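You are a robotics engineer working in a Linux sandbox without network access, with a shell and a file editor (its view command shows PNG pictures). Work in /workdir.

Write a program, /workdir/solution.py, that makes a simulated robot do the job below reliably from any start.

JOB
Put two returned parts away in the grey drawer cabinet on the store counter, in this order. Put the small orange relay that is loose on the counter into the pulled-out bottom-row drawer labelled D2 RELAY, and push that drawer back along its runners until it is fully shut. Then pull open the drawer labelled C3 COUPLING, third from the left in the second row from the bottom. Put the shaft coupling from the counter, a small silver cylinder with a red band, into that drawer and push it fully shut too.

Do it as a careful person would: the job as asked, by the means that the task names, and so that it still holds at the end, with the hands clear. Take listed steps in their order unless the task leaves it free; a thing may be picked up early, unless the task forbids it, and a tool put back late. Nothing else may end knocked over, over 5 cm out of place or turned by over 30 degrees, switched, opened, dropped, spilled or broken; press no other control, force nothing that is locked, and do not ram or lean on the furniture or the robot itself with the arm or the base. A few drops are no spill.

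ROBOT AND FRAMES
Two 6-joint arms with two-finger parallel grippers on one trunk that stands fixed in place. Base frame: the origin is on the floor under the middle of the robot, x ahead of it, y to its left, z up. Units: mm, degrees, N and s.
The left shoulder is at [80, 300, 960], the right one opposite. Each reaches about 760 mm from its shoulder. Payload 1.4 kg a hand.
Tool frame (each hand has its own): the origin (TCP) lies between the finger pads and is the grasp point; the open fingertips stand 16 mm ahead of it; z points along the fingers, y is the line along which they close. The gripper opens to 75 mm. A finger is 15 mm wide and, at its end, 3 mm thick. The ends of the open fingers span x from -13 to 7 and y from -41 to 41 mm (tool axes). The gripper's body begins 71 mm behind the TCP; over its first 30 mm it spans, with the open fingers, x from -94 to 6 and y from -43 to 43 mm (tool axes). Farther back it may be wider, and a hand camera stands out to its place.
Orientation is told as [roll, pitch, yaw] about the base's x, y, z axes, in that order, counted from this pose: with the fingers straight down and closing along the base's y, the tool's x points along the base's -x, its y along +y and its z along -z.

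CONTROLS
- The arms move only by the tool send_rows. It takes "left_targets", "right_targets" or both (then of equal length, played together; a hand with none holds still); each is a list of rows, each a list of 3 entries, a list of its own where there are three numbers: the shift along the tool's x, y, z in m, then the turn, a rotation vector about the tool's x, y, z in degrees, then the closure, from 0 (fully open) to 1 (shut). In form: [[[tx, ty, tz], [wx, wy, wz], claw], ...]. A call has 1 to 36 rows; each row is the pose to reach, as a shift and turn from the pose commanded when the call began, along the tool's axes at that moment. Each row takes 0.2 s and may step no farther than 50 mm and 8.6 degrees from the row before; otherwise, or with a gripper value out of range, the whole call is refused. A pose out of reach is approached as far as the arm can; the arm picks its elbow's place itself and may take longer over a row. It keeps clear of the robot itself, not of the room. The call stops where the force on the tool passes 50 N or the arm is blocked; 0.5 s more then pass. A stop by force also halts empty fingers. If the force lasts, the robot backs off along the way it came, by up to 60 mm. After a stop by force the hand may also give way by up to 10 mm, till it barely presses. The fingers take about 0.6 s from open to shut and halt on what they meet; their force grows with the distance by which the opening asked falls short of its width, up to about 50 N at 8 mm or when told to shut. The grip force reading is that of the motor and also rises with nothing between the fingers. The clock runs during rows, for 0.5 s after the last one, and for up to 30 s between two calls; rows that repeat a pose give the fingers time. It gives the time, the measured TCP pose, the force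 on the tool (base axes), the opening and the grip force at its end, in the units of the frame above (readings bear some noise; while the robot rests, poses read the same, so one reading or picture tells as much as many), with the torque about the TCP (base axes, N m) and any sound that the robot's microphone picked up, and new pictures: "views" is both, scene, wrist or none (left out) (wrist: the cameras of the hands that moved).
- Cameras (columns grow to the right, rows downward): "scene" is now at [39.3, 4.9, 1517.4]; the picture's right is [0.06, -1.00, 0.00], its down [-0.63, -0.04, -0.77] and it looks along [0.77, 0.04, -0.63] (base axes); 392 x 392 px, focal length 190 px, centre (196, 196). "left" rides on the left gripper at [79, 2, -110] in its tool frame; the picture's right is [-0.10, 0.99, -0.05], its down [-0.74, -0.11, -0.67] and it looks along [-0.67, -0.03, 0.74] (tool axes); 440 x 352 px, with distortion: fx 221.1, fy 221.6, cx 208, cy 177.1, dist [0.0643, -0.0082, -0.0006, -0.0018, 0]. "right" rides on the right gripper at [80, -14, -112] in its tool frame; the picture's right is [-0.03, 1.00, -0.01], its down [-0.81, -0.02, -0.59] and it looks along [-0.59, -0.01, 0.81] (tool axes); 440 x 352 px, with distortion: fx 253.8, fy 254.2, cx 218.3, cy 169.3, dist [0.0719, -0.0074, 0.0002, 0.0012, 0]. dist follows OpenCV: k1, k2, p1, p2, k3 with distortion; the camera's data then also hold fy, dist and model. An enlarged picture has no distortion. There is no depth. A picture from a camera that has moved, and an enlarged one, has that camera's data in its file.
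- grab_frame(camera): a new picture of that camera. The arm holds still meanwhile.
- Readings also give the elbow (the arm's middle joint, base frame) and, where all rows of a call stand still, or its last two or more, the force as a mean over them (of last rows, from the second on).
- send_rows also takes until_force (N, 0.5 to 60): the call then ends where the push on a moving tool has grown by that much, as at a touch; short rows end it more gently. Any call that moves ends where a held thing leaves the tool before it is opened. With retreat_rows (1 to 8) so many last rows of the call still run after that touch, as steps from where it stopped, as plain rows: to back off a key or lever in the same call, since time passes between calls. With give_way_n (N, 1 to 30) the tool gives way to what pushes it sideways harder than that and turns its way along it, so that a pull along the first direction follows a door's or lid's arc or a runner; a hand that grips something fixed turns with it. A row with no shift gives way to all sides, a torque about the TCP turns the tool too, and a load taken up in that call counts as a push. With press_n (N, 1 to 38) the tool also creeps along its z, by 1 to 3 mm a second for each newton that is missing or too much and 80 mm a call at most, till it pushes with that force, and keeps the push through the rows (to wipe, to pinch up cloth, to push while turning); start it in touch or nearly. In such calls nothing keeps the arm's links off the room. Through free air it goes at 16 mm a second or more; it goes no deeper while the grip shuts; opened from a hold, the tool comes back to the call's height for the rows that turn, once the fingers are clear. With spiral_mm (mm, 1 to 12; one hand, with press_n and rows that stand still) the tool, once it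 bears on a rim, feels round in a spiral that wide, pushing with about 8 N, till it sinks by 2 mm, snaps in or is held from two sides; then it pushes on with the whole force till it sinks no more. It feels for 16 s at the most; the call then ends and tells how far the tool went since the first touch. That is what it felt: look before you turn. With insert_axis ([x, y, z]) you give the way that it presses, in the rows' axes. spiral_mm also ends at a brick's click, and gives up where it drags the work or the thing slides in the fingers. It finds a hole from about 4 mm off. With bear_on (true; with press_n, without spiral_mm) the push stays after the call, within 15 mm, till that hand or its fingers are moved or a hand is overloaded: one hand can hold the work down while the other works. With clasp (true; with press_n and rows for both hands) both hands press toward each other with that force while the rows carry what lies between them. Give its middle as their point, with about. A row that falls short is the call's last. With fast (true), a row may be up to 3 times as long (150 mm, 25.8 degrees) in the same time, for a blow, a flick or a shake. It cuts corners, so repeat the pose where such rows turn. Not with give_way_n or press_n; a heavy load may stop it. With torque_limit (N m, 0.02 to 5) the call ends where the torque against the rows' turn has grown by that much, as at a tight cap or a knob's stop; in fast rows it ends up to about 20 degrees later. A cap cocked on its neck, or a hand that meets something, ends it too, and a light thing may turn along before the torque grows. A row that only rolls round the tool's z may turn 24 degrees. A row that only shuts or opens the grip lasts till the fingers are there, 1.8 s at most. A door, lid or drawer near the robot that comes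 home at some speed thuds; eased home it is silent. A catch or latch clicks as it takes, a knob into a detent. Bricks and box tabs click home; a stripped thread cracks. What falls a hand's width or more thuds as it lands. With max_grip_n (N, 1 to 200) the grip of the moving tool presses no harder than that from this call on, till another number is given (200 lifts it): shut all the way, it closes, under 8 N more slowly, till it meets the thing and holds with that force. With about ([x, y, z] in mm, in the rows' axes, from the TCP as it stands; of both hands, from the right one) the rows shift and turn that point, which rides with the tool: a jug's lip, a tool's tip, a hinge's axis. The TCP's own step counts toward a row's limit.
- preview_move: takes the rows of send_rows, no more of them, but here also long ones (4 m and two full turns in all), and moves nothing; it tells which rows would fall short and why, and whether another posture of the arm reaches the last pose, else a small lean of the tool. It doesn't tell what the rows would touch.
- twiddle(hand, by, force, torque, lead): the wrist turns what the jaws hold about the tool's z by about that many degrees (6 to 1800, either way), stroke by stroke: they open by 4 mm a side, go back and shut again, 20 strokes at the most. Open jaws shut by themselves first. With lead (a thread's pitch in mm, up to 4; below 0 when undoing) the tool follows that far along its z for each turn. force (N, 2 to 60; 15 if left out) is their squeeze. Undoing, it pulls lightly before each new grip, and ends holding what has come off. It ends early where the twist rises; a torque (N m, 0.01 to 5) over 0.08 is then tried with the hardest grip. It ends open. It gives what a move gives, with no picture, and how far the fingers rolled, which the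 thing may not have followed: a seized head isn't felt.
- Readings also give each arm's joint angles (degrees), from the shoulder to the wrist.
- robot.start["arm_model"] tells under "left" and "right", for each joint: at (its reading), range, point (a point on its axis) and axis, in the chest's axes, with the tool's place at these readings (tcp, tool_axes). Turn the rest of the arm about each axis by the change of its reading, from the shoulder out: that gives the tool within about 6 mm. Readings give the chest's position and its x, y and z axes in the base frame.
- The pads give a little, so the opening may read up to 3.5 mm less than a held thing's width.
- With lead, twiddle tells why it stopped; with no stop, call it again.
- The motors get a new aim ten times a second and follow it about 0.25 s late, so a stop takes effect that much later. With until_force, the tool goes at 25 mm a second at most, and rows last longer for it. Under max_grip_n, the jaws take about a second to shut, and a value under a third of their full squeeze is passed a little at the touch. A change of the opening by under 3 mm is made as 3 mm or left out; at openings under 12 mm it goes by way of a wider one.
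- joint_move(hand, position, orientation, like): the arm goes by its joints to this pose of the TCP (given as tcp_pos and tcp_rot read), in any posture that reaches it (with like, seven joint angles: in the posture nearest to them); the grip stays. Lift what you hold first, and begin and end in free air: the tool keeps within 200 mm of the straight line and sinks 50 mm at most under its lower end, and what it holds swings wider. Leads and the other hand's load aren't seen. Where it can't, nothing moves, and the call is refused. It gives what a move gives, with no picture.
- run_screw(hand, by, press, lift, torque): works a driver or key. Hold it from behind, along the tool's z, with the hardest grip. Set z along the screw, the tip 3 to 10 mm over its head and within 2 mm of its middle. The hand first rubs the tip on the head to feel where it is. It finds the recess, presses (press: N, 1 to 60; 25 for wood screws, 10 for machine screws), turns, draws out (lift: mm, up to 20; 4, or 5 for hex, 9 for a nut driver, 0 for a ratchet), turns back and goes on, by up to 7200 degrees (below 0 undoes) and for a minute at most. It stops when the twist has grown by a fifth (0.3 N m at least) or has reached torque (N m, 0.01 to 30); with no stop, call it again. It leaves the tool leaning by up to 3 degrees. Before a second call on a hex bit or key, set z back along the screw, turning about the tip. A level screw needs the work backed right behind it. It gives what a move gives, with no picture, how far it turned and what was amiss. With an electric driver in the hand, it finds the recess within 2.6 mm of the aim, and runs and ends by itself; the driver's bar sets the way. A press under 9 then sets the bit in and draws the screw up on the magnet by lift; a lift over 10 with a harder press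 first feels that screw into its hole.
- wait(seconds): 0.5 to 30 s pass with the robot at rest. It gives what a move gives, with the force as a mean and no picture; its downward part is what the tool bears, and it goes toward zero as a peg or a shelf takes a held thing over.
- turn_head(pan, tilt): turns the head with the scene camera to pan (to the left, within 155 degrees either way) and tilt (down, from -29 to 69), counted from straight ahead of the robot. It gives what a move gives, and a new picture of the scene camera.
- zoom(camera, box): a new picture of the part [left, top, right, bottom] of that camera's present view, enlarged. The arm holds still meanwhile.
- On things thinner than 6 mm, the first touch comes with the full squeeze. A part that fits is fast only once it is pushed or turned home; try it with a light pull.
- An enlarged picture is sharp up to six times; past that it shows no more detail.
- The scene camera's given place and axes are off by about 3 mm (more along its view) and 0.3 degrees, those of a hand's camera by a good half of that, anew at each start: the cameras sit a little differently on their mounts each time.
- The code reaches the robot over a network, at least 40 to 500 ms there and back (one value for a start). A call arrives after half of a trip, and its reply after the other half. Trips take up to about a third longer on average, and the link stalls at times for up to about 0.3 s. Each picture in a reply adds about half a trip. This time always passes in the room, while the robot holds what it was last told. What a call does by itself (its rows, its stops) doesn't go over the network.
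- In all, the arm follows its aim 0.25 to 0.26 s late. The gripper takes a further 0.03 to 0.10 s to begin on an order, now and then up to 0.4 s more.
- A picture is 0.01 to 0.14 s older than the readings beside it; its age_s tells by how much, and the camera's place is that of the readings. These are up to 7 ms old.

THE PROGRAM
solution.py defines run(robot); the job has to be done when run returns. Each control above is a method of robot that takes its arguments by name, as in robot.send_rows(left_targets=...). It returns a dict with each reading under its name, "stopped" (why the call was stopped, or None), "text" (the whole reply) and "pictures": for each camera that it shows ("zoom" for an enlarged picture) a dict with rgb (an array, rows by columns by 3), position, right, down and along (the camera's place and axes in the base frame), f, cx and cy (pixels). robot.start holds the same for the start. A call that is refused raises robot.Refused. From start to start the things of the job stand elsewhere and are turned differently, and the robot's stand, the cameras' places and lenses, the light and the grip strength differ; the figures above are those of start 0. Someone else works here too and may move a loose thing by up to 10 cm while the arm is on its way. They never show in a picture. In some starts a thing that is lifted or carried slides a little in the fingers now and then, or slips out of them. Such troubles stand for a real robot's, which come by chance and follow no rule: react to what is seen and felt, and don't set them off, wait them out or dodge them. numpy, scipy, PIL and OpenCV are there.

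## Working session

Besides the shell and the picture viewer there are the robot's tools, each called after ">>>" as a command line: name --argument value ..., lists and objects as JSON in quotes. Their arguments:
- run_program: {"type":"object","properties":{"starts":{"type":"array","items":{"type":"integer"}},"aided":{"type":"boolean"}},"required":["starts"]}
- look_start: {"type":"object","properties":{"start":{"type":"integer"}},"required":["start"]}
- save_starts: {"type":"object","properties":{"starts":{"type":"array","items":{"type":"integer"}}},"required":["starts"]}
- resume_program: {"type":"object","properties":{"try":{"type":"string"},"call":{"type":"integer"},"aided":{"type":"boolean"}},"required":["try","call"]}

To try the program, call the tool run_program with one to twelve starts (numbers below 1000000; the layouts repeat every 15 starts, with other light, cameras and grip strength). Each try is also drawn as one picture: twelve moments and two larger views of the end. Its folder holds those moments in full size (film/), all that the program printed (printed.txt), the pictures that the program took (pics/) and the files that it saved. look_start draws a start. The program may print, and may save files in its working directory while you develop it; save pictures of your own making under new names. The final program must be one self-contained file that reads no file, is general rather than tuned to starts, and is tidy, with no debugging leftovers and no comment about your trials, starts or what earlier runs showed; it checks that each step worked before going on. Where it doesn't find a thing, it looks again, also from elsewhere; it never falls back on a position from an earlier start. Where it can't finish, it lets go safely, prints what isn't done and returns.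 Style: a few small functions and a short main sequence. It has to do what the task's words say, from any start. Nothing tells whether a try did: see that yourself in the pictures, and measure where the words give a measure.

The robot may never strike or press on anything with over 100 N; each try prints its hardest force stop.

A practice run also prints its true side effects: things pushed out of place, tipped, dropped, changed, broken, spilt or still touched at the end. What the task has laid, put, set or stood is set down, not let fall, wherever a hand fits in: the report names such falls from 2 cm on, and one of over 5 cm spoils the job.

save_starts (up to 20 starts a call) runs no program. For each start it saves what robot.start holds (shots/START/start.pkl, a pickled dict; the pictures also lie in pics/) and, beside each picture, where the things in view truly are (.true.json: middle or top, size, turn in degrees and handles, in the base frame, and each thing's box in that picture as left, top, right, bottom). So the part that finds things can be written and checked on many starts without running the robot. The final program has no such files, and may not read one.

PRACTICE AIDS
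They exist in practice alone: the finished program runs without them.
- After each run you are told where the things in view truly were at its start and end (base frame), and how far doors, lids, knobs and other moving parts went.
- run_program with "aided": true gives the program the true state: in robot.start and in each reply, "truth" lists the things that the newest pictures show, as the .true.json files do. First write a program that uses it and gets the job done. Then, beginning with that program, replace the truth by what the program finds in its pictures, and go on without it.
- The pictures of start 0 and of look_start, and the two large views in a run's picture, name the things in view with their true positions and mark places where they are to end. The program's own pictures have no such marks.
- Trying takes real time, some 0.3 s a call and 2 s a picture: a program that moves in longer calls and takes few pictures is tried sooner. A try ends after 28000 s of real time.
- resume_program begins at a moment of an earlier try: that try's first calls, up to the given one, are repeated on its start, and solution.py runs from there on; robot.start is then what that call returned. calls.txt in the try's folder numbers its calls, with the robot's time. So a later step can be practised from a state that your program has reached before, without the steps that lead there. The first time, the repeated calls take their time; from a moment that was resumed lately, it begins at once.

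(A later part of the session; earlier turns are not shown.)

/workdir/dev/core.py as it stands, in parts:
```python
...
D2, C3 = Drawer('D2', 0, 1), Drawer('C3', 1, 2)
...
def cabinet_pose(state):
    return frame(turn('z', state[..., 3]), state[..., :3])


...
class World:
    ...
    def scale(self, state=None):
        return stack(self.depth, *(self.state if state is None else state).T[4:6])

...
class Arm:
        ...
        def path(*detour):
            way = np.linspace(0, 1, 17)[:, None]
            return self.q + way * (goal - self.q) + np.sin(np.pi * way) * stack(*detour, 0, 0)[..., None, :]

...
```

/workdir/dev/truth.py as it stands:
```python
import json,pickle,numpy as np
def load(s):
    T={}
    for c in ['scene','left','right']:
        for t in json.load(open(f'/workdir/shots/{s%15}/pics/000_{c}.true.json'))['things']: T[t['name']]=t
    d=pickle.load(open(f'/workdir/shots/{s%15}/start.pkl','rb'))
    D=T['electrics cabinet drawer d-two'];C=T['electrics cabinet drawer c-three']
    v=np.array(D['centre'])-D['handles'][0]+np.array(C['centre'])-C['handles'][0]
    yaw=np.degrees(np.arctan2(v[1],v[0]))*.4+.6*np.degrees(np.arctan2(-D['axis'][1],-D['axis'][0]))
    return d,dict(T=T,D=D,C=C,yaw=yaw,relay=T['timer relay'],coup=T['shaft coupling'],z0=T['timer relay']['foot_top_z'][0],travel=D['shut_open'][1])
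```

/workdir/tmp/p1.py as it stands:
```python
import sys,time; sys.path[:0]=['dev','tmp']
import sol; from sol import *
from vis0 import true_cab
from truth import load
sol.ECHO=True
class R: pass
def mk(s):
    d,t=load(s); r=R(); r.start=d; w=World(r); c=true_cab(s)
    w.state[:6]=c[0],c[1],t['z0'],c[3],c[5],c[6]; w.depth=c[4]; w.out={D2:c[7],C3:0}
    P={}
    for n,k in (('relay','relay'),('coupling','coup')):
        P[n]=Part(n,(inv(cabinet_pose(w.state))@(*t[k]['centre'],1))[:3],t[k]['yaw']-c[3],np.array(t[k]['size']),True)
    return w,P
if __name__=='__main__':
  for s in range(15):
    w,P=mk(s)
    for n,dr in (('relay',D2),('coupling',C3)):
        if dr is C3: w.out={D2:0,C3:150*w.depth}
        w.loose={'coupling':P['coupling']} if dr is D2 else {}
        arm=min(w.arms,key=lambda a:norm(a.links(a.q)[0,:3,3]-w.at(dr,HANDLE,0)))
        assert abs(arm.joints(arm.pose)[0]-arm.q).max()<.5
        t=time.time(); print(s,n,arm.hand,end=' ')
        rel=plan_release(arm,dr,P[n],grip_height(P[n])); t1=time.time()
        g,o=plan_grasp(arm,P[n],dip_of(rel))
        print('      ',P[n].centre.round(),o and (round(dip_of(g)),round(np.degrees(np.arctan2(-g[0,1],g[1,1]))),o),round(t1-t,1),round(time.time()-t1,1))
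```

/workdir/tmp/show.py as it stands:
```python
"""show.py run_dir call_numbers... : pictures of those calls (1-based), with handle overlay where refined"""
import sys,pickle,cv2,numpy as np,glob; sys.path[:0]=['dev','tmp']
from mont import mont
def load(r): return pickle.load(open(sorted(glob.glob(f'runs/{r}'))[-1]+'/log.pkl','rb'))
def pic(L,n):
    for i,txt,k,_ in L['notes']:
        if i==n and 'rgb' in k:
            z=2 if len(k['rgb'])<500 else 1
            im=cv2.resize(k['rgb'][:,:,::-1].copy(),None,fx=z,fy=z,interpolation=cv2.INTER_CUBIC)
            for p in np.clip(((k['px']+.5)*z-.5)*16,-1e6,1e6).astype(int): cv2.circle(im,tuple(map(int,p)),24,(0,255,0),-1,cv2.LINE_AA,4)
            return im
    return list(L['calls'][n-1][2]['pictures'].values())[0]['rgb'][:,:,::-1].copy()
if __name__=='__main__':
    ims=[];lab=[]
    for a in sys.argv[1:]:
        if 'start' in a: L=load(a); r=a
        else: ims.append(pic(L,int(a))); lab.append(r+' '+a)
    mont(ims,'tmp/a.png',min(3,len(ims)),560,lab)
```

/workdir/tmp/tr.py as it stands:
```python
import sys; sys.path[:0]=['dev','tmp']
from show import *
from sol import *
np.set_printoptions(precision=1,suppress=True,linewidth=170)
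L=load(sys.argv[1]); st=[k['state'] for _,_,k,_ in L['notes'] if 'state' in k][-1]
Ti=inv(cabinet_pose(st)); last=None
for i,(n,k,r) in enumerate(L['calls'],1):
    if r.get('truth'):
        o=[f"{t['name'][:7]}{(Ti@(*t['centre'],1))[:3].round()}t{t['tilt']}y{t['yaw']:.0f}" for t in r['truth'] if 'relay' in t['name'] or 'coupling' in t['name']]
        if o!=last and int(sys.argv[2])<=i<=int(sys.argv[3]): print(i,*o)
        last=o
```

```bash
cd /workdir && sed -n 285,490p dev/core.py
```

```text
        pixels = View(self, self.scene, correct).project(np.array(list(product(*zip(low, high)))))[0]
        full = len(self.scene['rgb'])
        side = int(np.clip(np.ptp(pixels, axis=0).max() / tiles, full / 6, full // tiles))
        corner = np.clip((pixels.min(0) + pixels.max(0) - side * tiles) / 2, 0, full - side * tiles)
        lefts, tops = (range(int(c), int(c) + side * tiles, side) for c in corner)
        shots = [[self.robot.zoom(camera='scene', box=[x, y, x + side, y + side])['pictures']['zoom']
                  for x in lefts] for y in tops]
        rgb = np.vstack([np.hstack([shot['rgb'] for shot in row]) for row in shots])
        return View(self, {**shots[0][0], 'rgb': rgb}, correct)

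    def refine(self, view, needed, guess=None):
        """Fit the state to the shut drawers' handles; keep it if enough points of them agree."""
        cells = np.delete(CELLS.reshape(-1, 3), [4 * d.row + d.column for d in self.out if self.out[d]], 0)
        state, weights = self.state if guess is None else guess, np.linalg.cholesky(inv(self.cov))
        for reach in (5, 3.5, 2.5, 1.5):
            pixels, radius = view.bows(cells, state)
            offsets = np.linspace(-reach, reach, 51)[:, None]
            score = view.tube(pixels + offsets[..., None] * radius, radius)
            share = (score - 0.5 * score.max(0)).clip(1e-9) * (abs(offsets - offsets[score.argmax(0), 0]) < 1)
            seen = pixels + radius * ((share * offsets).sum(0) / share.sum(0))[:, None]

            def errors(x):
                across = ((view.bows(cells, x)[0] - seen) * radius).sum(1) / (radius ** 2).sum(1)
                return TUBE * across[score.max(0) > 0.25]

            fit = least_squares(lambda x: np.r_[np.arctan(errors(x) / reach) * 2, (x - self.state) @ weights],
                                state, x_scale=SPREAD, max_nfev=8)
            state = fit.x
        agree = (abs(errors(state)) < 1.5).sum()
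        note('refine', agree, len(errors(state)), np.median(abs(errors(state))), norm((state - self.state) @ weights), view.pose(state)[:3, 3] - view.pose()[:3, 3], state[:6], view=view, state=state)  # dev
        if agree >= needed:
            self.state, self.cov = state, inv(fit.jac.T @ fit.jac)
        return agree >= needed

    def survey(self, pan):
        """Turn the head that way and locate the cabinet."""
        self.state[:6] = *turn('z', pan) @ (680, 0, COUNTER), pan, 1, 1
        self.clear_view()
        self.scene = self.robot.turn_head(pan=pan, tilt=40)['pictures']['scene']
        state = find_grid(self.picture((0, -600, 0), (0, 600, 400), 3))
        if state is None:
            return False
        # One camera cannot tell size from distance: begin with a counter in proportion to the cabinet.
        eye, spread = np.array(self.scene['position']), np.diag(SPREAD)
        factor = eye[2] / (COUNTER * state[4:6].mean() + eye[2] - state[2])
        self.state[:6] = *(eye + factor * (state[:3] - eye)), state[3], *(factor * state[4:6])
        spread[2] += COUNTER * spread[4:6].mean(0)
        self.cov = spread @ spread.T
        self.clear_view()
        x, y = (cabinet_pose(self.state) @ (-100, -75, 0, 1))[:2]
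        self.scene = self.robot.turn_head(pan=float(np.degrees(np.arctan2(y, x))), tilt=42)['pictures']['scene']
        return self.refine(self.picture((0, -350, 40), (0, 200, 400), 2), 90)

    def measure(self, drawer):
        """How far the drawer stands out, from where its handle is seen."""
        self.clear_view()
        view = self.picture(self.at(drawer, HANDLE - (0, 45, 0), 185), self.at(drawer, HANDLE + (30, 45, 0), 0))
        outs = np.arange(-6, 180, 0.25)
        cells = CELLS[drawer.row, drawer.column] - stack(outs / self.depth, 0, 0)
        score = view.tube(*view.bows(cells)).clip(0, 0.8).reshape(len(outs), -1).mean(1)
        if score.max() < 0.25:
            raise Setback(f'the handle of {drawer.name} is not in sight')
        share = (score - 0.75 * score.max()).clip(0) * (abs(outs - outs[score.argmax()]) < 6)
        self.out[drawer] = np.average(outs, weights=share)
        note('out', drawer.name, self.out[drawer], score.max())  # dev
        return self.out[drawer]

    def clear_view(self):
        for arm in self.arms:
            arm.park()


# ---------------------------------------------------------------- the arms

class Arm:
    """One arm; its joint angles count from upper arm upright, forearm and fingers level ahead."""

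    def __init__(self, world, hand):
        self.world, self.hand, self.side = world, hand, 1 if hand == 'left' else -1
        start = world.robot.start
        self.base = np.add(start['chest position'], (60, 300 * self.side, 0))
        self.low, self.high = np.sort(self.angles(np.transpose(start['arm_model'][hand]['range'])), 0)
        self.q = self.aim = self.angles(start[hand + '_joint angles'])
        self.width, self.claw, self.held = start[hand + '_grip_width'], 0.0, None

    def angles(self, reading):
        return (np.delete(reading, 2, -1) - (0, 0, 90, 0, 90, 0)) * (-self.side, 1, 1, 1, -1, -self.side)

    def chain(self, q, error=np.zeros(9)):
        """Base frame poses of the six links and the tool."""
        poses = [frame(np.eye(3), self.base)]
        for axis, link, angle in zip('zyyyzx', LINKS, (q + error[..., :6]).T):
            poses.append(poses[-1] @ frame(turn(axis, angle), link))
        return poses[1:] + [poses[-1] @ frame(AHEAD, WRIST_TO_TCP + error[..., 6:])]

    def links(self, q):
        """True poses of the six links and the tool in the cabinet frame."""
        return inv(cabinet_pose(self.world.state)) @ self.chain(q, self.world.state[ARM[self.hand]])

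    @property
    def pose(self):
        return self.links(self.q)[-1]

    def joints(self, pose):
        """Joint angles for a tool pose, and the reach or joint travel that they leave spare."""
        error, pose = self.world.state[ARM[self.hand]], cabinet_pose(self.world.state) @ pose
        axes = pose[..., :3, :3] @ AHEAD.T
        x, y, z = (pose[..., :3, 3] - axes @ (WRIST_TO_TCP + error[6:]) - self.base).T
        heading = np.arctan2(y, x)
        pitch, yaw, roll = Rotation.from_matrix(turn('z', -np.degrees(heading)) @ axes).as_euler('YZX').T
        out, up = np.hypot(x, y) - LINKS[1][0] - LINKS[4][0] * np.cos(pitch), z + LINKS[4][0] * np.sin(pitch)
        upper, fore, span = norm(LINKS[2]), norm(LINKS[3]), np.hypot(out, up)
        bend = np.arccos(np.clip((span ** 2 - upper ** 2 - fore ** 2) / (2 * upper * fore), -1, 0.98))
        shoulder = np.arctan2(out, up) - np.arctan2(fore * np.sin(bend), upper + fore * np.cos(bend))
        elbow = bend - np.arctan2(LINKS[3][0], LINKS[3][2])
        q = np.degrees(stack(heading, shoulder, elbow, pitch - shoulder - elbow, yaw, roll)) - error[:6]
        spare = np.minimum(upper + fore - span - 2, 2 * np.minimum(q - self.low, self.high - q).min(-1))
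        return q.clip(self.low, self.high), spare

    def spheres(self, q, opening):
        """Centres and radii of spheres that cover the arm and its hand."""
        edges = np.vstack([np.linspace(a, b, n) for a, b, n in zip(FINGER, FINGER[1:], (5, 6, 2))])
        finger = np.vstack([*np.linspace(edges[:, 0], edges[:, 1], 4), *(edges * (1, 0, 1))]) + (0, opening / 2, 0)
        fingers = np.pad(np.vstack([finger, finger * (1, -1, 1)]), ((0, 0), (0, 1)))
        links, shape = self.links(q), [(i, np.array(s, float)) for i, s in (*SPHERES.items(), (6, fingers))]
        return (np.concatenate([transform(links[i], s[:, :3]) for i, s in shape], -2),
                np.concatenate([s[:, 3] for _, s in shape]))

    def crowding(self, q, opening, room):
        """A cost for leaving less than this much room around the arm."""
        centres, radii = self.spheres(q, opening)
        trunk = norm(centres[..., :2] - inv(cabinet_pose(self.world.state))[:2, 3], axis=-1) - radii
        return cramped(self.world.gaps(centres, radii), room) + lack(140, trunk.min(-1))

    def cost(self, pose, opening, room):
        """A cost for tool poses that are cramped or hard to reach."""
        q, spare = self.joints(pose)
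        return self.crowding(q, opening, room) + 10 * cramped(spare[..., None], 8) + 0.002 * q[..., 4] ** 2

    def fits(self, pose, opening, room=0):
        q, spare = self.joints(pose)
        return spare > 0 and self.world.gaps(*self.spheres(q, opening)).min() > room

    def send(self, aims, **options):
        """Command these joint angles, a row each."""
        shifts, turns = between(self.chain(self.aim)[-1], self.chain(aims)[-1])
        rows = [[(s / 1000).round(6).tolist(), t.round(4).tolist(), self.claw] for s, t in zip(shifts, turns)]
        reply = self.world.robot.send_rows(**{self.hand + '_targets': rows}, **options)
        self.q, self.width = self.angles(reply[self.hand + '_joint angles']), reply[self.hand + '_grip_width']
        trouble = reply['stopped'] or next((key for key in reply if 'out of reach' in key), None)
        self.aim = self.q if trouble else aims[-1]
        if trouble: note('TROUBLE', reply['text'][:300])  # dev
        if self.held and self.width < 10:
            trouble, self.held = f'the {self.held[0].name} left the fingers', None
        if trouble and 'until_force' not in options:
            raise Setback(trouble)

    def follow(self, path, speed, **options):
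        """Run along a path of joint angles, easing in and out and leading the joints' friction."""
        lead = FRICTION * np.tanh(np.gradient(path, axis=0) * len(path) / FRICTION)
        path = np.vstack([self.aim, (path + lead)[1:].clip(self.low, self.high)])
        tool = self.chain(path)[-1]
        shifts, turns = between(tool[:-1], tool[1:])
        way = np.r_[0, np.maximum(norm(shifts, axis=1), 6 * norm(turns, axis=1)).cumsum()]
        phase = np.linspace(0, np.pi, int(way[-1] * np.pi / 2 / (0.2 * speed)) + 2)[1:]
        aims = stack(*(np.interp(way[-1] * (1 - np.cos(phase)) / 2, way, joint) for joint in path.T))
        for first in range(0, len(aims), 36):
            self.send(aims[first:first + 36], **options)

    def travel(self, goal):
        """Go to these joint angles, round whatever is in the way."""
        def path(*detour):
            way = np.linspace(0, 1, 17)[:, None]
            return self.q + way * (goal - self.q) + np.sin(np.pi * way) * stack(*detour, 0, 0)[..., None, :]

        def cost(*detour):
            q = path(*detour)[:, 1:-1].reshape(-1, 6)
            limits = lack(3, np.minimum(q - self.low, self.high - q)).sum(1) + lack(-60, q[:, 2])
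            crowding = self.crowding(q, self.width, 60 if self.held else 45) + 30 * limits
            return crowding.reshape(-1, 15).sum(1) + norm(detour, axis=0) ** 2 + 100

        route = path(*cheapest(cost, *4 * [(-45, 45)]))
        note('travel', self.hand, goal, route[8] - (route[0] + route[-1]) / 2, self.world.gaps(*self.spheres(route, self.width)).min(1)[::2])  # dev
        self.follow(route, 150 if self.held else 210)
        if abs(self.aim - self.q).max() > 2.5:
            note('RESYNC', self.aim - self.q)  # dev
            self.aim = self.q

    def move(self, goal, within=4, speed=70, **options):
        """Go straight to a tool pose, then correct until the tool is within so many mm of it."""
        shift, spin = between(self.pose, goal)
        way = np.linspace(0, 1, 12)[:, None]
        path = self.joints(self.pose @ frame(Rotation.from_rotvec(way * spin, degrees=True).as_matrix(), way * shift))[0]
        self.follow(path, speed, **options)
        first = self.pose[:3, 3] - goal[:3, 3]  # dev
        for _ in range(6):
            if norm(between(self.pose, goal)[0]) < within:
                break
            self.send(np.array([self.aim + (path[-1] - self.q).clip(-0.5, 0.5)]).clip(self.low, self.high))
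        note('move', goal[:3, 3], first, _, self.pose[:3, 3] - goal[:3, 3], pose=self.pose, state=self.world.state)  # dev
        return norm(between(self.pose, goal)[0])

    @contextmanager
    def reaching(self, *poses):
        """Go through these poses to the last, and come back the same way whatever happens there."""
```

```bash
cd /workdir && grep -v travel runs/010_start0/notes.txt | cut -c1-220; ls runs/010_start0 runs/010_start0/film; sed -n '/def true_cab/,/^def [a-z]/p' dev/vis0.py
```

```text
1 move [296.1 299.4 1070.0] [-2.3 -0.830 -0.2] 0 [-2.3 -0.830 -0.2]
2 move [226.6 -463.4 1070.0] [-1.7 0.0 0.2] 0 [-1.7 0.0 0.2]
14 grid 47 14.65
19 refine 174 175 0.14 1.13 [2.8 -8.2 -7.1] [699.2 -5.9 908.1 1.6 1.084 1.025]
22 out D2 153.70 0.64
24 refine 106 114 0.23 1.70 [-8.1 1.090 6.0] [701.4 -6.7 903.8 1.6 1.087 1.030]
26 refine 81 92 0.19 1.58 [-3.7 -0.947 3.2] [704.8 -6.2 900.0 1.6 1.094 1.038]
29 out D2 154.97 0.63
33 part 1.57 relay [-280.5 -16.7 19.6] 133.40 [28.9 22.7 39.2] True
33 part 0.23 coupling [-196.0 -147.1 19.1] 20.00 [32.8 32.4 38.1] True
33 release [69.0 -39.5 4.2 34.5 47.4] [1612.1 2430.5] 31.95 [93.2 70.6 63.7 94.1 149.2 50.3 4.0 85.8 11.1 70.8 51.8 32.7]
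36 move [-315.5 -49.7 97.1] [-0.3 -0.0 1.5] 0 [-0.3 -0.0 1.5]
37 refine 13 23 1.23 3.83 [-4.6 -1.4 -3.9] [706.3 -4.6 899.3 1.7 1.091 1.035]
37 part 4.45 relay [-290.6 -20.9 18.9] 131.06 [28.2 22.4 37.8] True
37 grasp [-10.1 -4.2 -0.717] [-285.2 -14.9 32.0] 36.75 [33.7 10.3 28.3 -1.8 8.5 -6.1]
38 move [-294.0 -23.2 61.0] [-1.246 -0.5 -1.9] 0 [-1.246 -0.5 -1.9]
39 move [-285.2 -14.9 32.0] [-1.4 0.6 0.5] 0 [-1.4 0.6 0.5]
40 gripped 28.80
41 move [-295.2 -23.7 59.1] [-0.4 -0.2 -2.7] 0 [-0.4 -0.2 -2.7]
42 move [-320.8 -50.8 95.0] [-0.5 0.772 -0.996] 0 [-0.5 0.772 -0.996]
42 release [67.6 -38.7 2.0 33.8 49.7] [1718.8 4354.7] 34.16 [95.3 72.9 66.9 96.3 153.3 50.5 4.4 83.5 12.0 71.5 51.9 33.6]
44 refine 50 55 0.41 2.05 [-2.3 0.6 -0.6] [708.3 -2.5 896.9 1.7 1.094 1.038]
51 move [-84.3 -42.2 223.3] [-23.1 -10.5 -16.6] 5 [-23.0 -12.3 -19.5]
53 move [-84.3 -42.2 158.3] [-1.278 0.3 -5.6] 1 [0.0 -0.1 -2.0]
56 move [-84.3 -42.2 143.3] [-1.060 0.4 -13.5] 2 [1.122 0.4 1.7]
59 move [-84.3 -42.2 103.3] [-0.931 0.6 -6.5] 2 [-0.3 -0.1 -1.282]
59 letgo 28.80
61 move [-83.1 -41.8 145.0] [0.6 0.6 3.0] 0 [0.6 0.6 3.0]
62 move [-84.2 -42.4 156.4] [1.3 1.9 1.8] 0 [1.3 1.9 1.8]
63 move [-107.3 -54.5 203.8] [1.3 0.4 2.6] 0 [1.3 0.4 2.6]
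65 out D2 154.87 0.64
65 slide D2 -6 [0.888 -0.0 -0.5] [33.8 27.6 5.4 -2.4 -29.1 106.6] 22.81 [25.2 69.1 -67.3 26.8 -21.6 101.8] -1.21
68 refine 29 33 0.46 1.59 [3.8 2.7 2.8] [706.4 -3.1 897.8 1.7 1.092 1.036]
69 move [-184.8 0.0 96.6] [-1.5 -0.1 -1.5] 0 [-1.5 -0.1 -1.5]
70 refine 31 34 0.39 1.67 [-2.7 1.017 0.0] [707.0 -3.1 896.2 1.7 1.093 1.037]
71 move [-164.8 0.0 96.6] [-1.296 0.2 0.3] 0 [-1.296 0.2 0.3]
72 move [21.1 0.0 96.6] [-12.1 5.9 2.1] 0 [-12.1 5.9 2.1]
74 move [-51.1 5.9 98.7] [-0.7 -0.1 -7.7] 0 [-0.7 -0.1 -7.7]
76 out D2 0.27 0.71
78 refine 117 130 0.21 5.28 [2.5 -1.299 1.148] [706.2 -4.9 894.7 1.7 1.091 1.035]
80 refine 100 111 0.31 2.91 [1.139 2.3 -0.4] [706.2 -4.6 894.9 1.7 1.092 1.035]
85 part 125.53 relay [-193.7 -147.3 6.9] 162.05 [5.7 27.0 13.9] False
85 part 0.38 coupling [-195.5 -146.7 19.0] 20.00 [32.8 32.3 38.0] True
85 release [66.9 -34.3 0.2 25.6 54.7] [2261.7 34482.0] 42.09 [93.8 163.4 74.6 71.9 104.9 43.8 4.1 76.3 19.7 78.8 52.0 40.1]
86 out C3 -0.09 0.73
86 slide C3 160.84 [1.000 -0.0 -0.0] [9.2 39.7 -3.5 -36.6 -8.5 89.9] 56.24 [12.9 9.6 41.6 -51.6 -12.2 89.9] 56.24
89 refine 39 41 0.21 3.66 [5.2 -4.5 -3.9] [706.0 -4.3 897.6 1.8 1.088 1.032]
90 move [-44.9 -163.7 171.8] [-1.164 -0.970 -0.6] 0 [-1.164 -0.970 -0.6]
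91 refine 32 32 0.14 0.36 [0.0 -0.2 -0.3] [706.0 -4.2 897.6 1.8 1.088 1.032]
92 move [-24.9 -163.7 171.8] [-1.5 -0.4 1.149] 0 [-1.5 -0.4 1.149]
93 move [0.1 -163.7 171.8] [-1.8 0.2 0.3] 0 [-1.8 0.2 0.3]
94 handle 8.00
95 move [-160.8 -163.7 171.8] [2.4 2.3 1.8] 0 [2.4 2.3 1.8]
97 move [-217.9 -161.6 173.5] [0.4 0.922 -3.2] 0 [0.4 0.922 -3.2]
99 out C3 154.66 0.70
103 part 125.80 relay [-193.1 -146.8 6.9] 161.99 [5.7 27.0 13.8] False
103 part 0.25 coupling [-194.9 -146.3 19.0] 20.00 [32.7 32.3 38.0] True
103 release [68.6 -6.6 -0.2 24.6 54.9] [2243.1 34888.9] 43.33 [94.5 163.7 75.4 73.3 106.7 40.1 4.1 52.6 41.8 79.1 40.2 40.1]
106 move [-241.0 -159.2 96.1] [-1.062 0.4 0.3] 0 [-1.062 0.4 0.3]
107 refine 76 89 0.24 2.04 [-0.1 -0.947 3.8] [706.6 -4.1 897.2 1.8 1.089 1.033]
107 part 0.52 coupling [-196.1 -146.2 19.0] 110.00 [32.7 32.1 37.9] True
107 grasp [-1.144 0.0 -0.0] [-195.3 -145.9 34.5] 37.08 [17.1 13.6 24.6 -1.9 -0.3 -0.1]
109 move [-206.8 -149.1 63.6] [-2.0 0.0 -2.5] 1 [0.806 0.813 0.3]
115 move [-195.3 -145.9 34.5] [-1.115 -0.6 2.1] 5 [0.7 0.1 -0.4]
116 gripped 29.60
117 move [-206.0 -148.3 63.9] [-0.982 -0.4 -3.4] 0 [-0.982 -0.4 -3.4]
118 move [-242.1 -159.9 100.8] [0.744 0.3 -2.1] 0 [0.744 0.3 -2.1]
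118 release [75.6 -0.908 -1.8 23.4 53.3] [2140.5 34515.9] 41.59 [86.5 159.0 67.3 66.6 103.0 31.1 3.9 45.6 45.8 77.4 37.6 37.6]
120 refine 46 46 0.17 3.35 [-1.030 3.4 -1.4] [706.0 -3.9 897.9 1.7 1.089 1.033]
127 move [-75.6 -164.3 340.6] [-26.3 -6.3 -35.4] 5 [-29.9 -6.7 -27.3]
132 move [-75.6 -164.3 275.6] [-1.4 -1.3 -3.5] 4 [0.1 -0.854 -2.2]
135 move [-75.6 -164.3 260.6] [0.927 0.4 -6.8] 2 [-0.1 0.1 1.8]
138 move [-75.6 -164.3 220.6] [1.216 0.1 -1.8] 2 [-0.3 0.807 0.2]
138 letgo 29.60
140 move [-75.7 -164.3 262.4] [0.767 0.2 0.766] 0 [0.767 0.2 0.766]
141 move [-75.5 -165.2 273.3] [0.3 0.3 1.286] 0 [0.3 0.3 1.286]
142 move [-105.4 -171.0 313.2] [0.910 1.5 -1.9] 0 [0.910 1.5 -1.9]
144 out C3 154.58 0.72
144 slide C3 -6 [0.884 0.0 -0.5] [12.2 7.6 6.9 12.8 -10.1 95.1] 45.75 [8.9 54.2 -64.7 37.6 -7.2 93.6] -1.15
147 refine 26 26 0.28 1.39 [-0.3 -1.148 0.1] [705.6 -3.9 898.2 1.7 1.088 1.032]
149 move [-184.4 -163.4 210.0] [-1.8 1.223 -4.1] 1 [0.5 0.3 0.3]
150 refine 21 22 0.33 0.66 [-0.5 0.2 -0.2] [705.5 -4.1 898.3 1.7 1.088 1.032]
151 move [-164.4 -163.4 210.0] [-0.964 0.3 -1.8] 0 [-0.964 0.3 -1.8]
152 move [21.1 -163.4 210.0] [-8.6 1.3 -2.8] 0 [-8.6 1.3 -2.8]
154 move [-47.7 -162.1 208.3] [0.7 0.4 -5.6] 0 [0.7 0.4 -5.6]
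156 out C3 -0.25 0.73
156 cpu 47.52
runs/010_start0:
calls.txt
film
film.png
log.pkl
notes.txt
pics
printed.txt
solution.py

runs/010_start0/film:
00_0s.png
01_20s.png
02_40s.png
03_62s.png
04_82s.png
05_100s.png
06_120s.png
07_154s.png
08_188s.png
09_222s.png
10_263s.png
11_307s.png
def true_cab(s):
    from truth import load
    d, t = load(s)
    yaw=t['yaw']; a=rot((0,0,1),yaw)[:,0]; b=rot((0,0,1),yaw)[:,1]
    hD=np.array(t['D']['handles'][0]);hC=np.array(t['C']['handles'][0])
    return np.r_[hD + a*t['D']['now'], yaw, t['travel']/150, (hD-hC)@b/150, (hC[2]-hD[2])/110, t['D']['now'], 0]

SHAPE=np.array([24.76,26.37,27.95,0.45])
def scene_fit(s,L):
```

View /workdir/runs/010_start0/film.png

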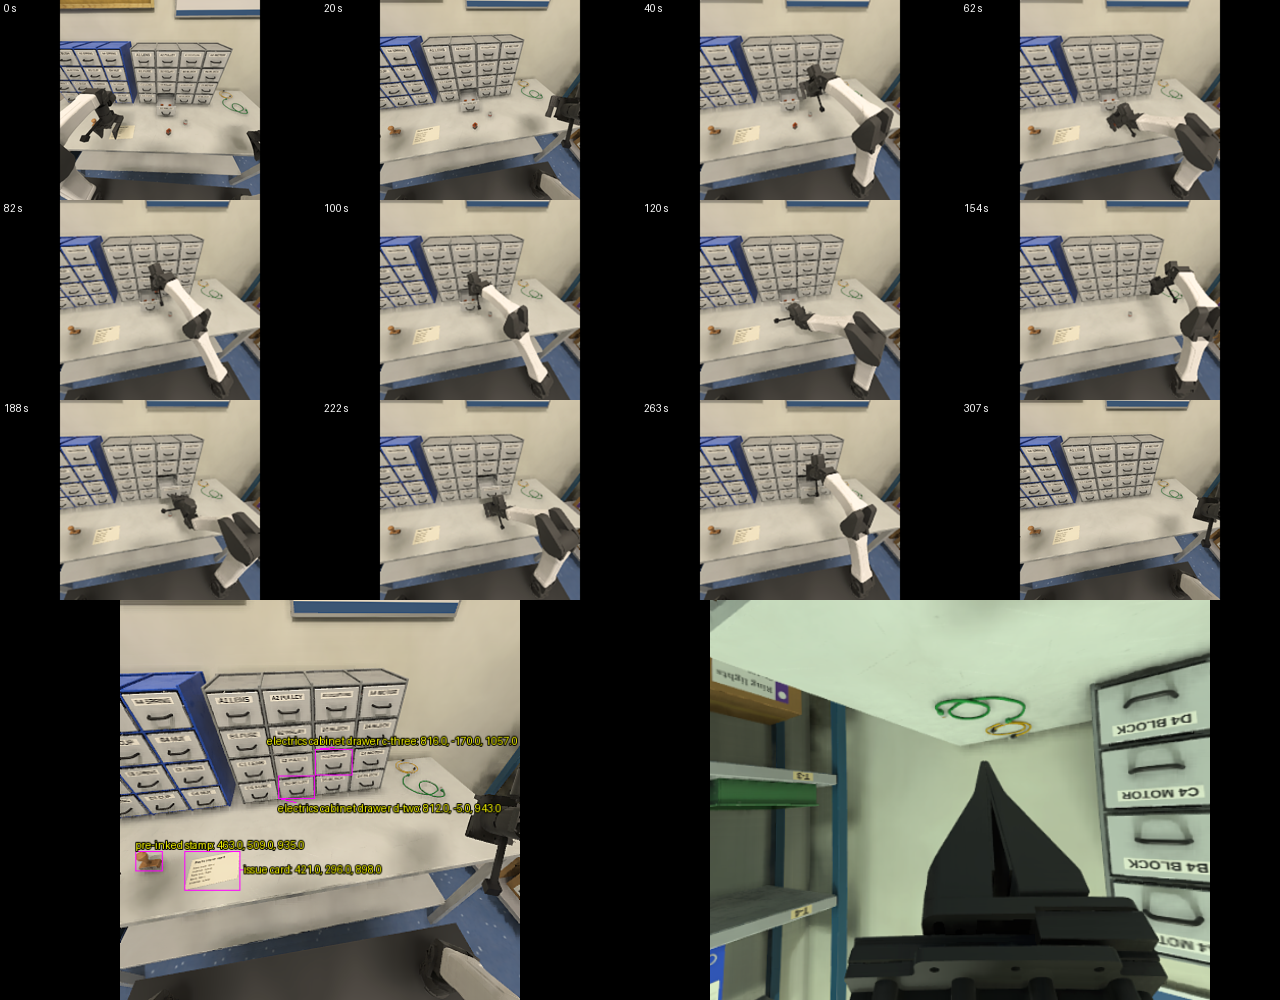

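```bash
cd /workdir && cat > tmp/q1.py <<'E'
import sys,json,glob; sys.path[:0]=['dev','tmp']
from p1 import *
np.set_printoptions(precision=1,suppress=True,linewidth=170)
for s in range(15):
    w,P=mk(s); d,t=load(s)
    Ti=inv(cabinet_pose(w.state))
    print(s,w.state[:4],w.scale().round(3)*100,round(w.out[D2]/w.depth/1.5),[ (k,(Ti@(*v['centre'],1))[:3]) for k,v in t['T'].items() if ('relay' in k or 'coupl' in k) and k not in('timer relay','shaft coupling')], P['relay'].size,P['coupling'].size)
print(list(t['T']))
E
python3 tmp/q1.py; python3 tmp/tr.py 010_start0 40 156 | cut -c1-250 | head -30
```

```text
0 [707.   -7.4 898.    1.7] [104.  110.4 103.6] 100 [] [30. 23. 40.] [31. 31. 38.]
1 [682.9 -24.8 808.   -2.3] [94.  92.2 99.1] 100 [] [27. 21. 36.] [31. 31. 36.]
2 [665.3 -33.3 802.   -3.9] [91.3 91.3 98.2] 100 [] [26. 21. 35.] [30. 30. 34.]
3 [ 818.4 -150.6  785.    -2.2] [97.3 89.  97.3] 100 [] [26. 20. 35.] [29. 29. 33.]
4 [761.6 -28.2 876.    2.3] [ 96.  110.  105.5] 100 [] [29. 23. 39.] [32. 32. 40.]
5 [ 669.7 -511.5  903.   -43. ] [109.3 110.9 100.9] 100 [] [30. 24. 41.] [34. 34. 40.]
6 [ 220.  -839.4  926.   -84.9] [111.3 100.4 113.6] 100 [] [30. 24. 41.] [32. 32. 38.]
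7 [720.8 110.8 870.   -0.9] [ 98.   99.9 108.2] 94 [] [29. 23. 39.] [32. 32. 37.]
8 [655.  -43.1 812.   -4.1] [ 94.   92.2 100.9] 100 [('plug-in relay', array([-45.1,  27. ,  38. ]))] [27. 21. 36.] [28. 28. 37.]
9 [616.2 -78.1 802.   -4. ] [92.  93.5 90. ] 94 [] [26. 21. 36.] [31. 31. 34.]
10 [564.9 393.6 777.   38.5] [ 93.3 100.  100. ] 95 [] [26. 20. 35.] [29. 29. 32.]
11 [729.5 171.5 895.    6.9] [ 98.7  99.  107.3] 98 [] [30. 23. 40.] [34. 34. 36.]
12 [643.6 -37.7 793.   -5.7] [99.3 99.3 91.8] 92 [('plug-in relay', array([-35.8,  30.3,  35. ]))] [26. 21. 36.] [28. 28. 35.]
13 [689.6 -23.3 813.   -4.7] [100.7  92.7  92.7] 92 [('plug-in relay', array([-36. ,  27.5,  36. ]))] [27. 21. 36.] [28. 28. 33.]
14 [620.9 -26.4 799.   -1.1] [93.3 91.1 99.1] 93 [('plug-in relay', array([-34.4,  28.8,  37. ]))] [26. 21. 36.] [30. 30. 32.]
['timer relay', 'electrics cabinet drawer d-two', 'electrics cabinet drawer c-three', 'shaft coupling', 'issue card', 'pre-inked stamp', 'electrics cabinet drawer d-four', 'plug-in relay', 'electrics cabinet drawer c-four', 'fittings cabinet drawer d-four', 'fittings cabinet drawer c-four', 'electrics cabinet drawer d-three', 'camera cable', 'electrics cabinet drawer b-four', 'fittings cabinet drawer b-four']
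40 timer r[-277.  -22.   20.]t0y-47 shaft c[-195. -150.   19.]t0y7 plug-in[-48.  30.  39.]t0y-2
41 timer r[-290.  -29.   45.]t1y-47 shaft c[-195. -150.   19.]t0y7 plug-in[-48.  30.  39.]t0y-2
42 timer r[-315.  -55.   85.]t0y-47 shaft c[-195. -150.   19.]t0y7 plug-in[-48.  30.  39.]t0y-2
43 timer r[-108.  -58.  190.]t3y-87 shaft c[-195. -150.   19.]t0y7 plug-in[-48.  30.  39.]t0y-2
45 timer r[-106.  -59.  192.]t3y-88 shaft c[-195. -150.   19.]t0y7 plug-in[-48.  30.  39.]t0y-2
46 timer r[-103.  -59.  184.]t3y-88 shaft c[-195. -150.   19.]t0y7 plug-in[-48.  30.  39.]t0y-2
47 timer r[-105.  -61.  201.]t5y-88 shaft c[-195. -150.   19.]t0y7 plug-in[-48.  30.  39.]t0y-2
48 timer r[-104.  -60.  191.]t4y-88 shaft c[-195. -150.   19.]t0y7 plug-in[-48.  30.  39.]t0y-2
49 timer r[-106.  -61.  198.]t4y-88 shaft c[-195. -150.   19.]t0y7 plug-in[-48.  30.  39.]t0y-2
50 timer r[-104.  -60.  187.]t3y-88 shaft c[-195. -150.   19.]t0y7 plug-in[-48.  30.  39.]t0y-2
51 timer r[-105.  -61.  190.]t3y-88 shaft c[-195. -150.   19.]t0y7 plug-in[-48.  30.  39.]t0y-2
52 timer r[-82. -49. 139.]t3y-88 shaft c[-195. -150.   19.]t0y7 plug-in[-48.  30.  39.]t0y-2
53 timer r[-81. -50. 143.]t3y-88 shaft c[-195. -150.   19.]t0y7 plug-in[-48.  30.  39.]t0y-2
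54 timer r[-82. -49. 116.]t2y-88 shaft c[-195. -150.   19.]t0y7 plug-in[-48.  30.  39.]t0y-2
55 timer r[-80. -49. 123.]t3y-88 shaft c[-195. -150.   19.]t0y7 plug-in[-48.  30.  39.]t0y-2
56 timer r[-79. -49. 131.]t4y-88 shaft c[-195. -150.   19.]t0y7 plug-in[-48.  30.  39.]t0y-2
57 timer r[-80. -49.  83.]t3y-88 shaft c[-195. -150.   19.]t0y7 plug-in[-48.  30.  39.]t0y-2
59 timer r[-80. -49.  89.]t3y-88 shaft c[-195. -150.   19.]t0y7 plug-in[-48.  30.  39.]t0y-2
60 timer r[-76. -49.  39.]t0y-89 shaft c[-195. -150.   19.]t0y7 plug-in[-48.  30.  39.]t0y-2
64 timer r[-76. -49.  39.]t0y-89 shaft c[-195. -150.   19.]t0y7
67 timer r[-76. -49.  39.]t0y-89 shaft c[-195. -150.   19.]t0y7 plug-in[-48.  30.  39.]t0y-2 plug-in[-48. -38.  39.]t0y-2
72 timer r[ 80. -49.  39.]t0y-89 shaft c[-195. -150.   19.]t0y7 plug-in[108.  29.  39.]t0y-2 plug-in[109. -38.  39.]t0y-2
75 timer r[ 80. -49.  39.]t0y-89 shaft c[-195. -150.   19.]t0y7
99 timer r[ 80. -49.  39.]t0y-89 shaft c[-195. -150.   19.]t0y7 shaft c[ -50. -203.  153.]t0y6
100 timer r[ 80. -49.  39.]t0y-89 shaft c[-195. -150.   19.]t0y7
105 timer r[ 80. -49.  39.]t0y-89 shaft c[-195. -150.   19.]t0y7 plug-in[108.  29.  39.]t0y-2
116 timer r[ 80. -49.  39.]t0y-89 shaft c[-195. -153.   19.]t0y7 plug-in[108.  29.  39.]t0y-2
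117 timer r[ 80. -49.  39.]t0y-89 shaft c[-207. -157.   45.]t0y7 plug-in[108.  29.  39.]t0y-2
118 timer r[ 80. -49.  39.]t0y-89 shaft c[-242. -166.   84.]t1y6 plug-in[108.  29.  39.]t0y-2
119 timer r[ 80. -49.  39.]t0y-89 shaft c[-100. -173.  291.]t13y-11
```

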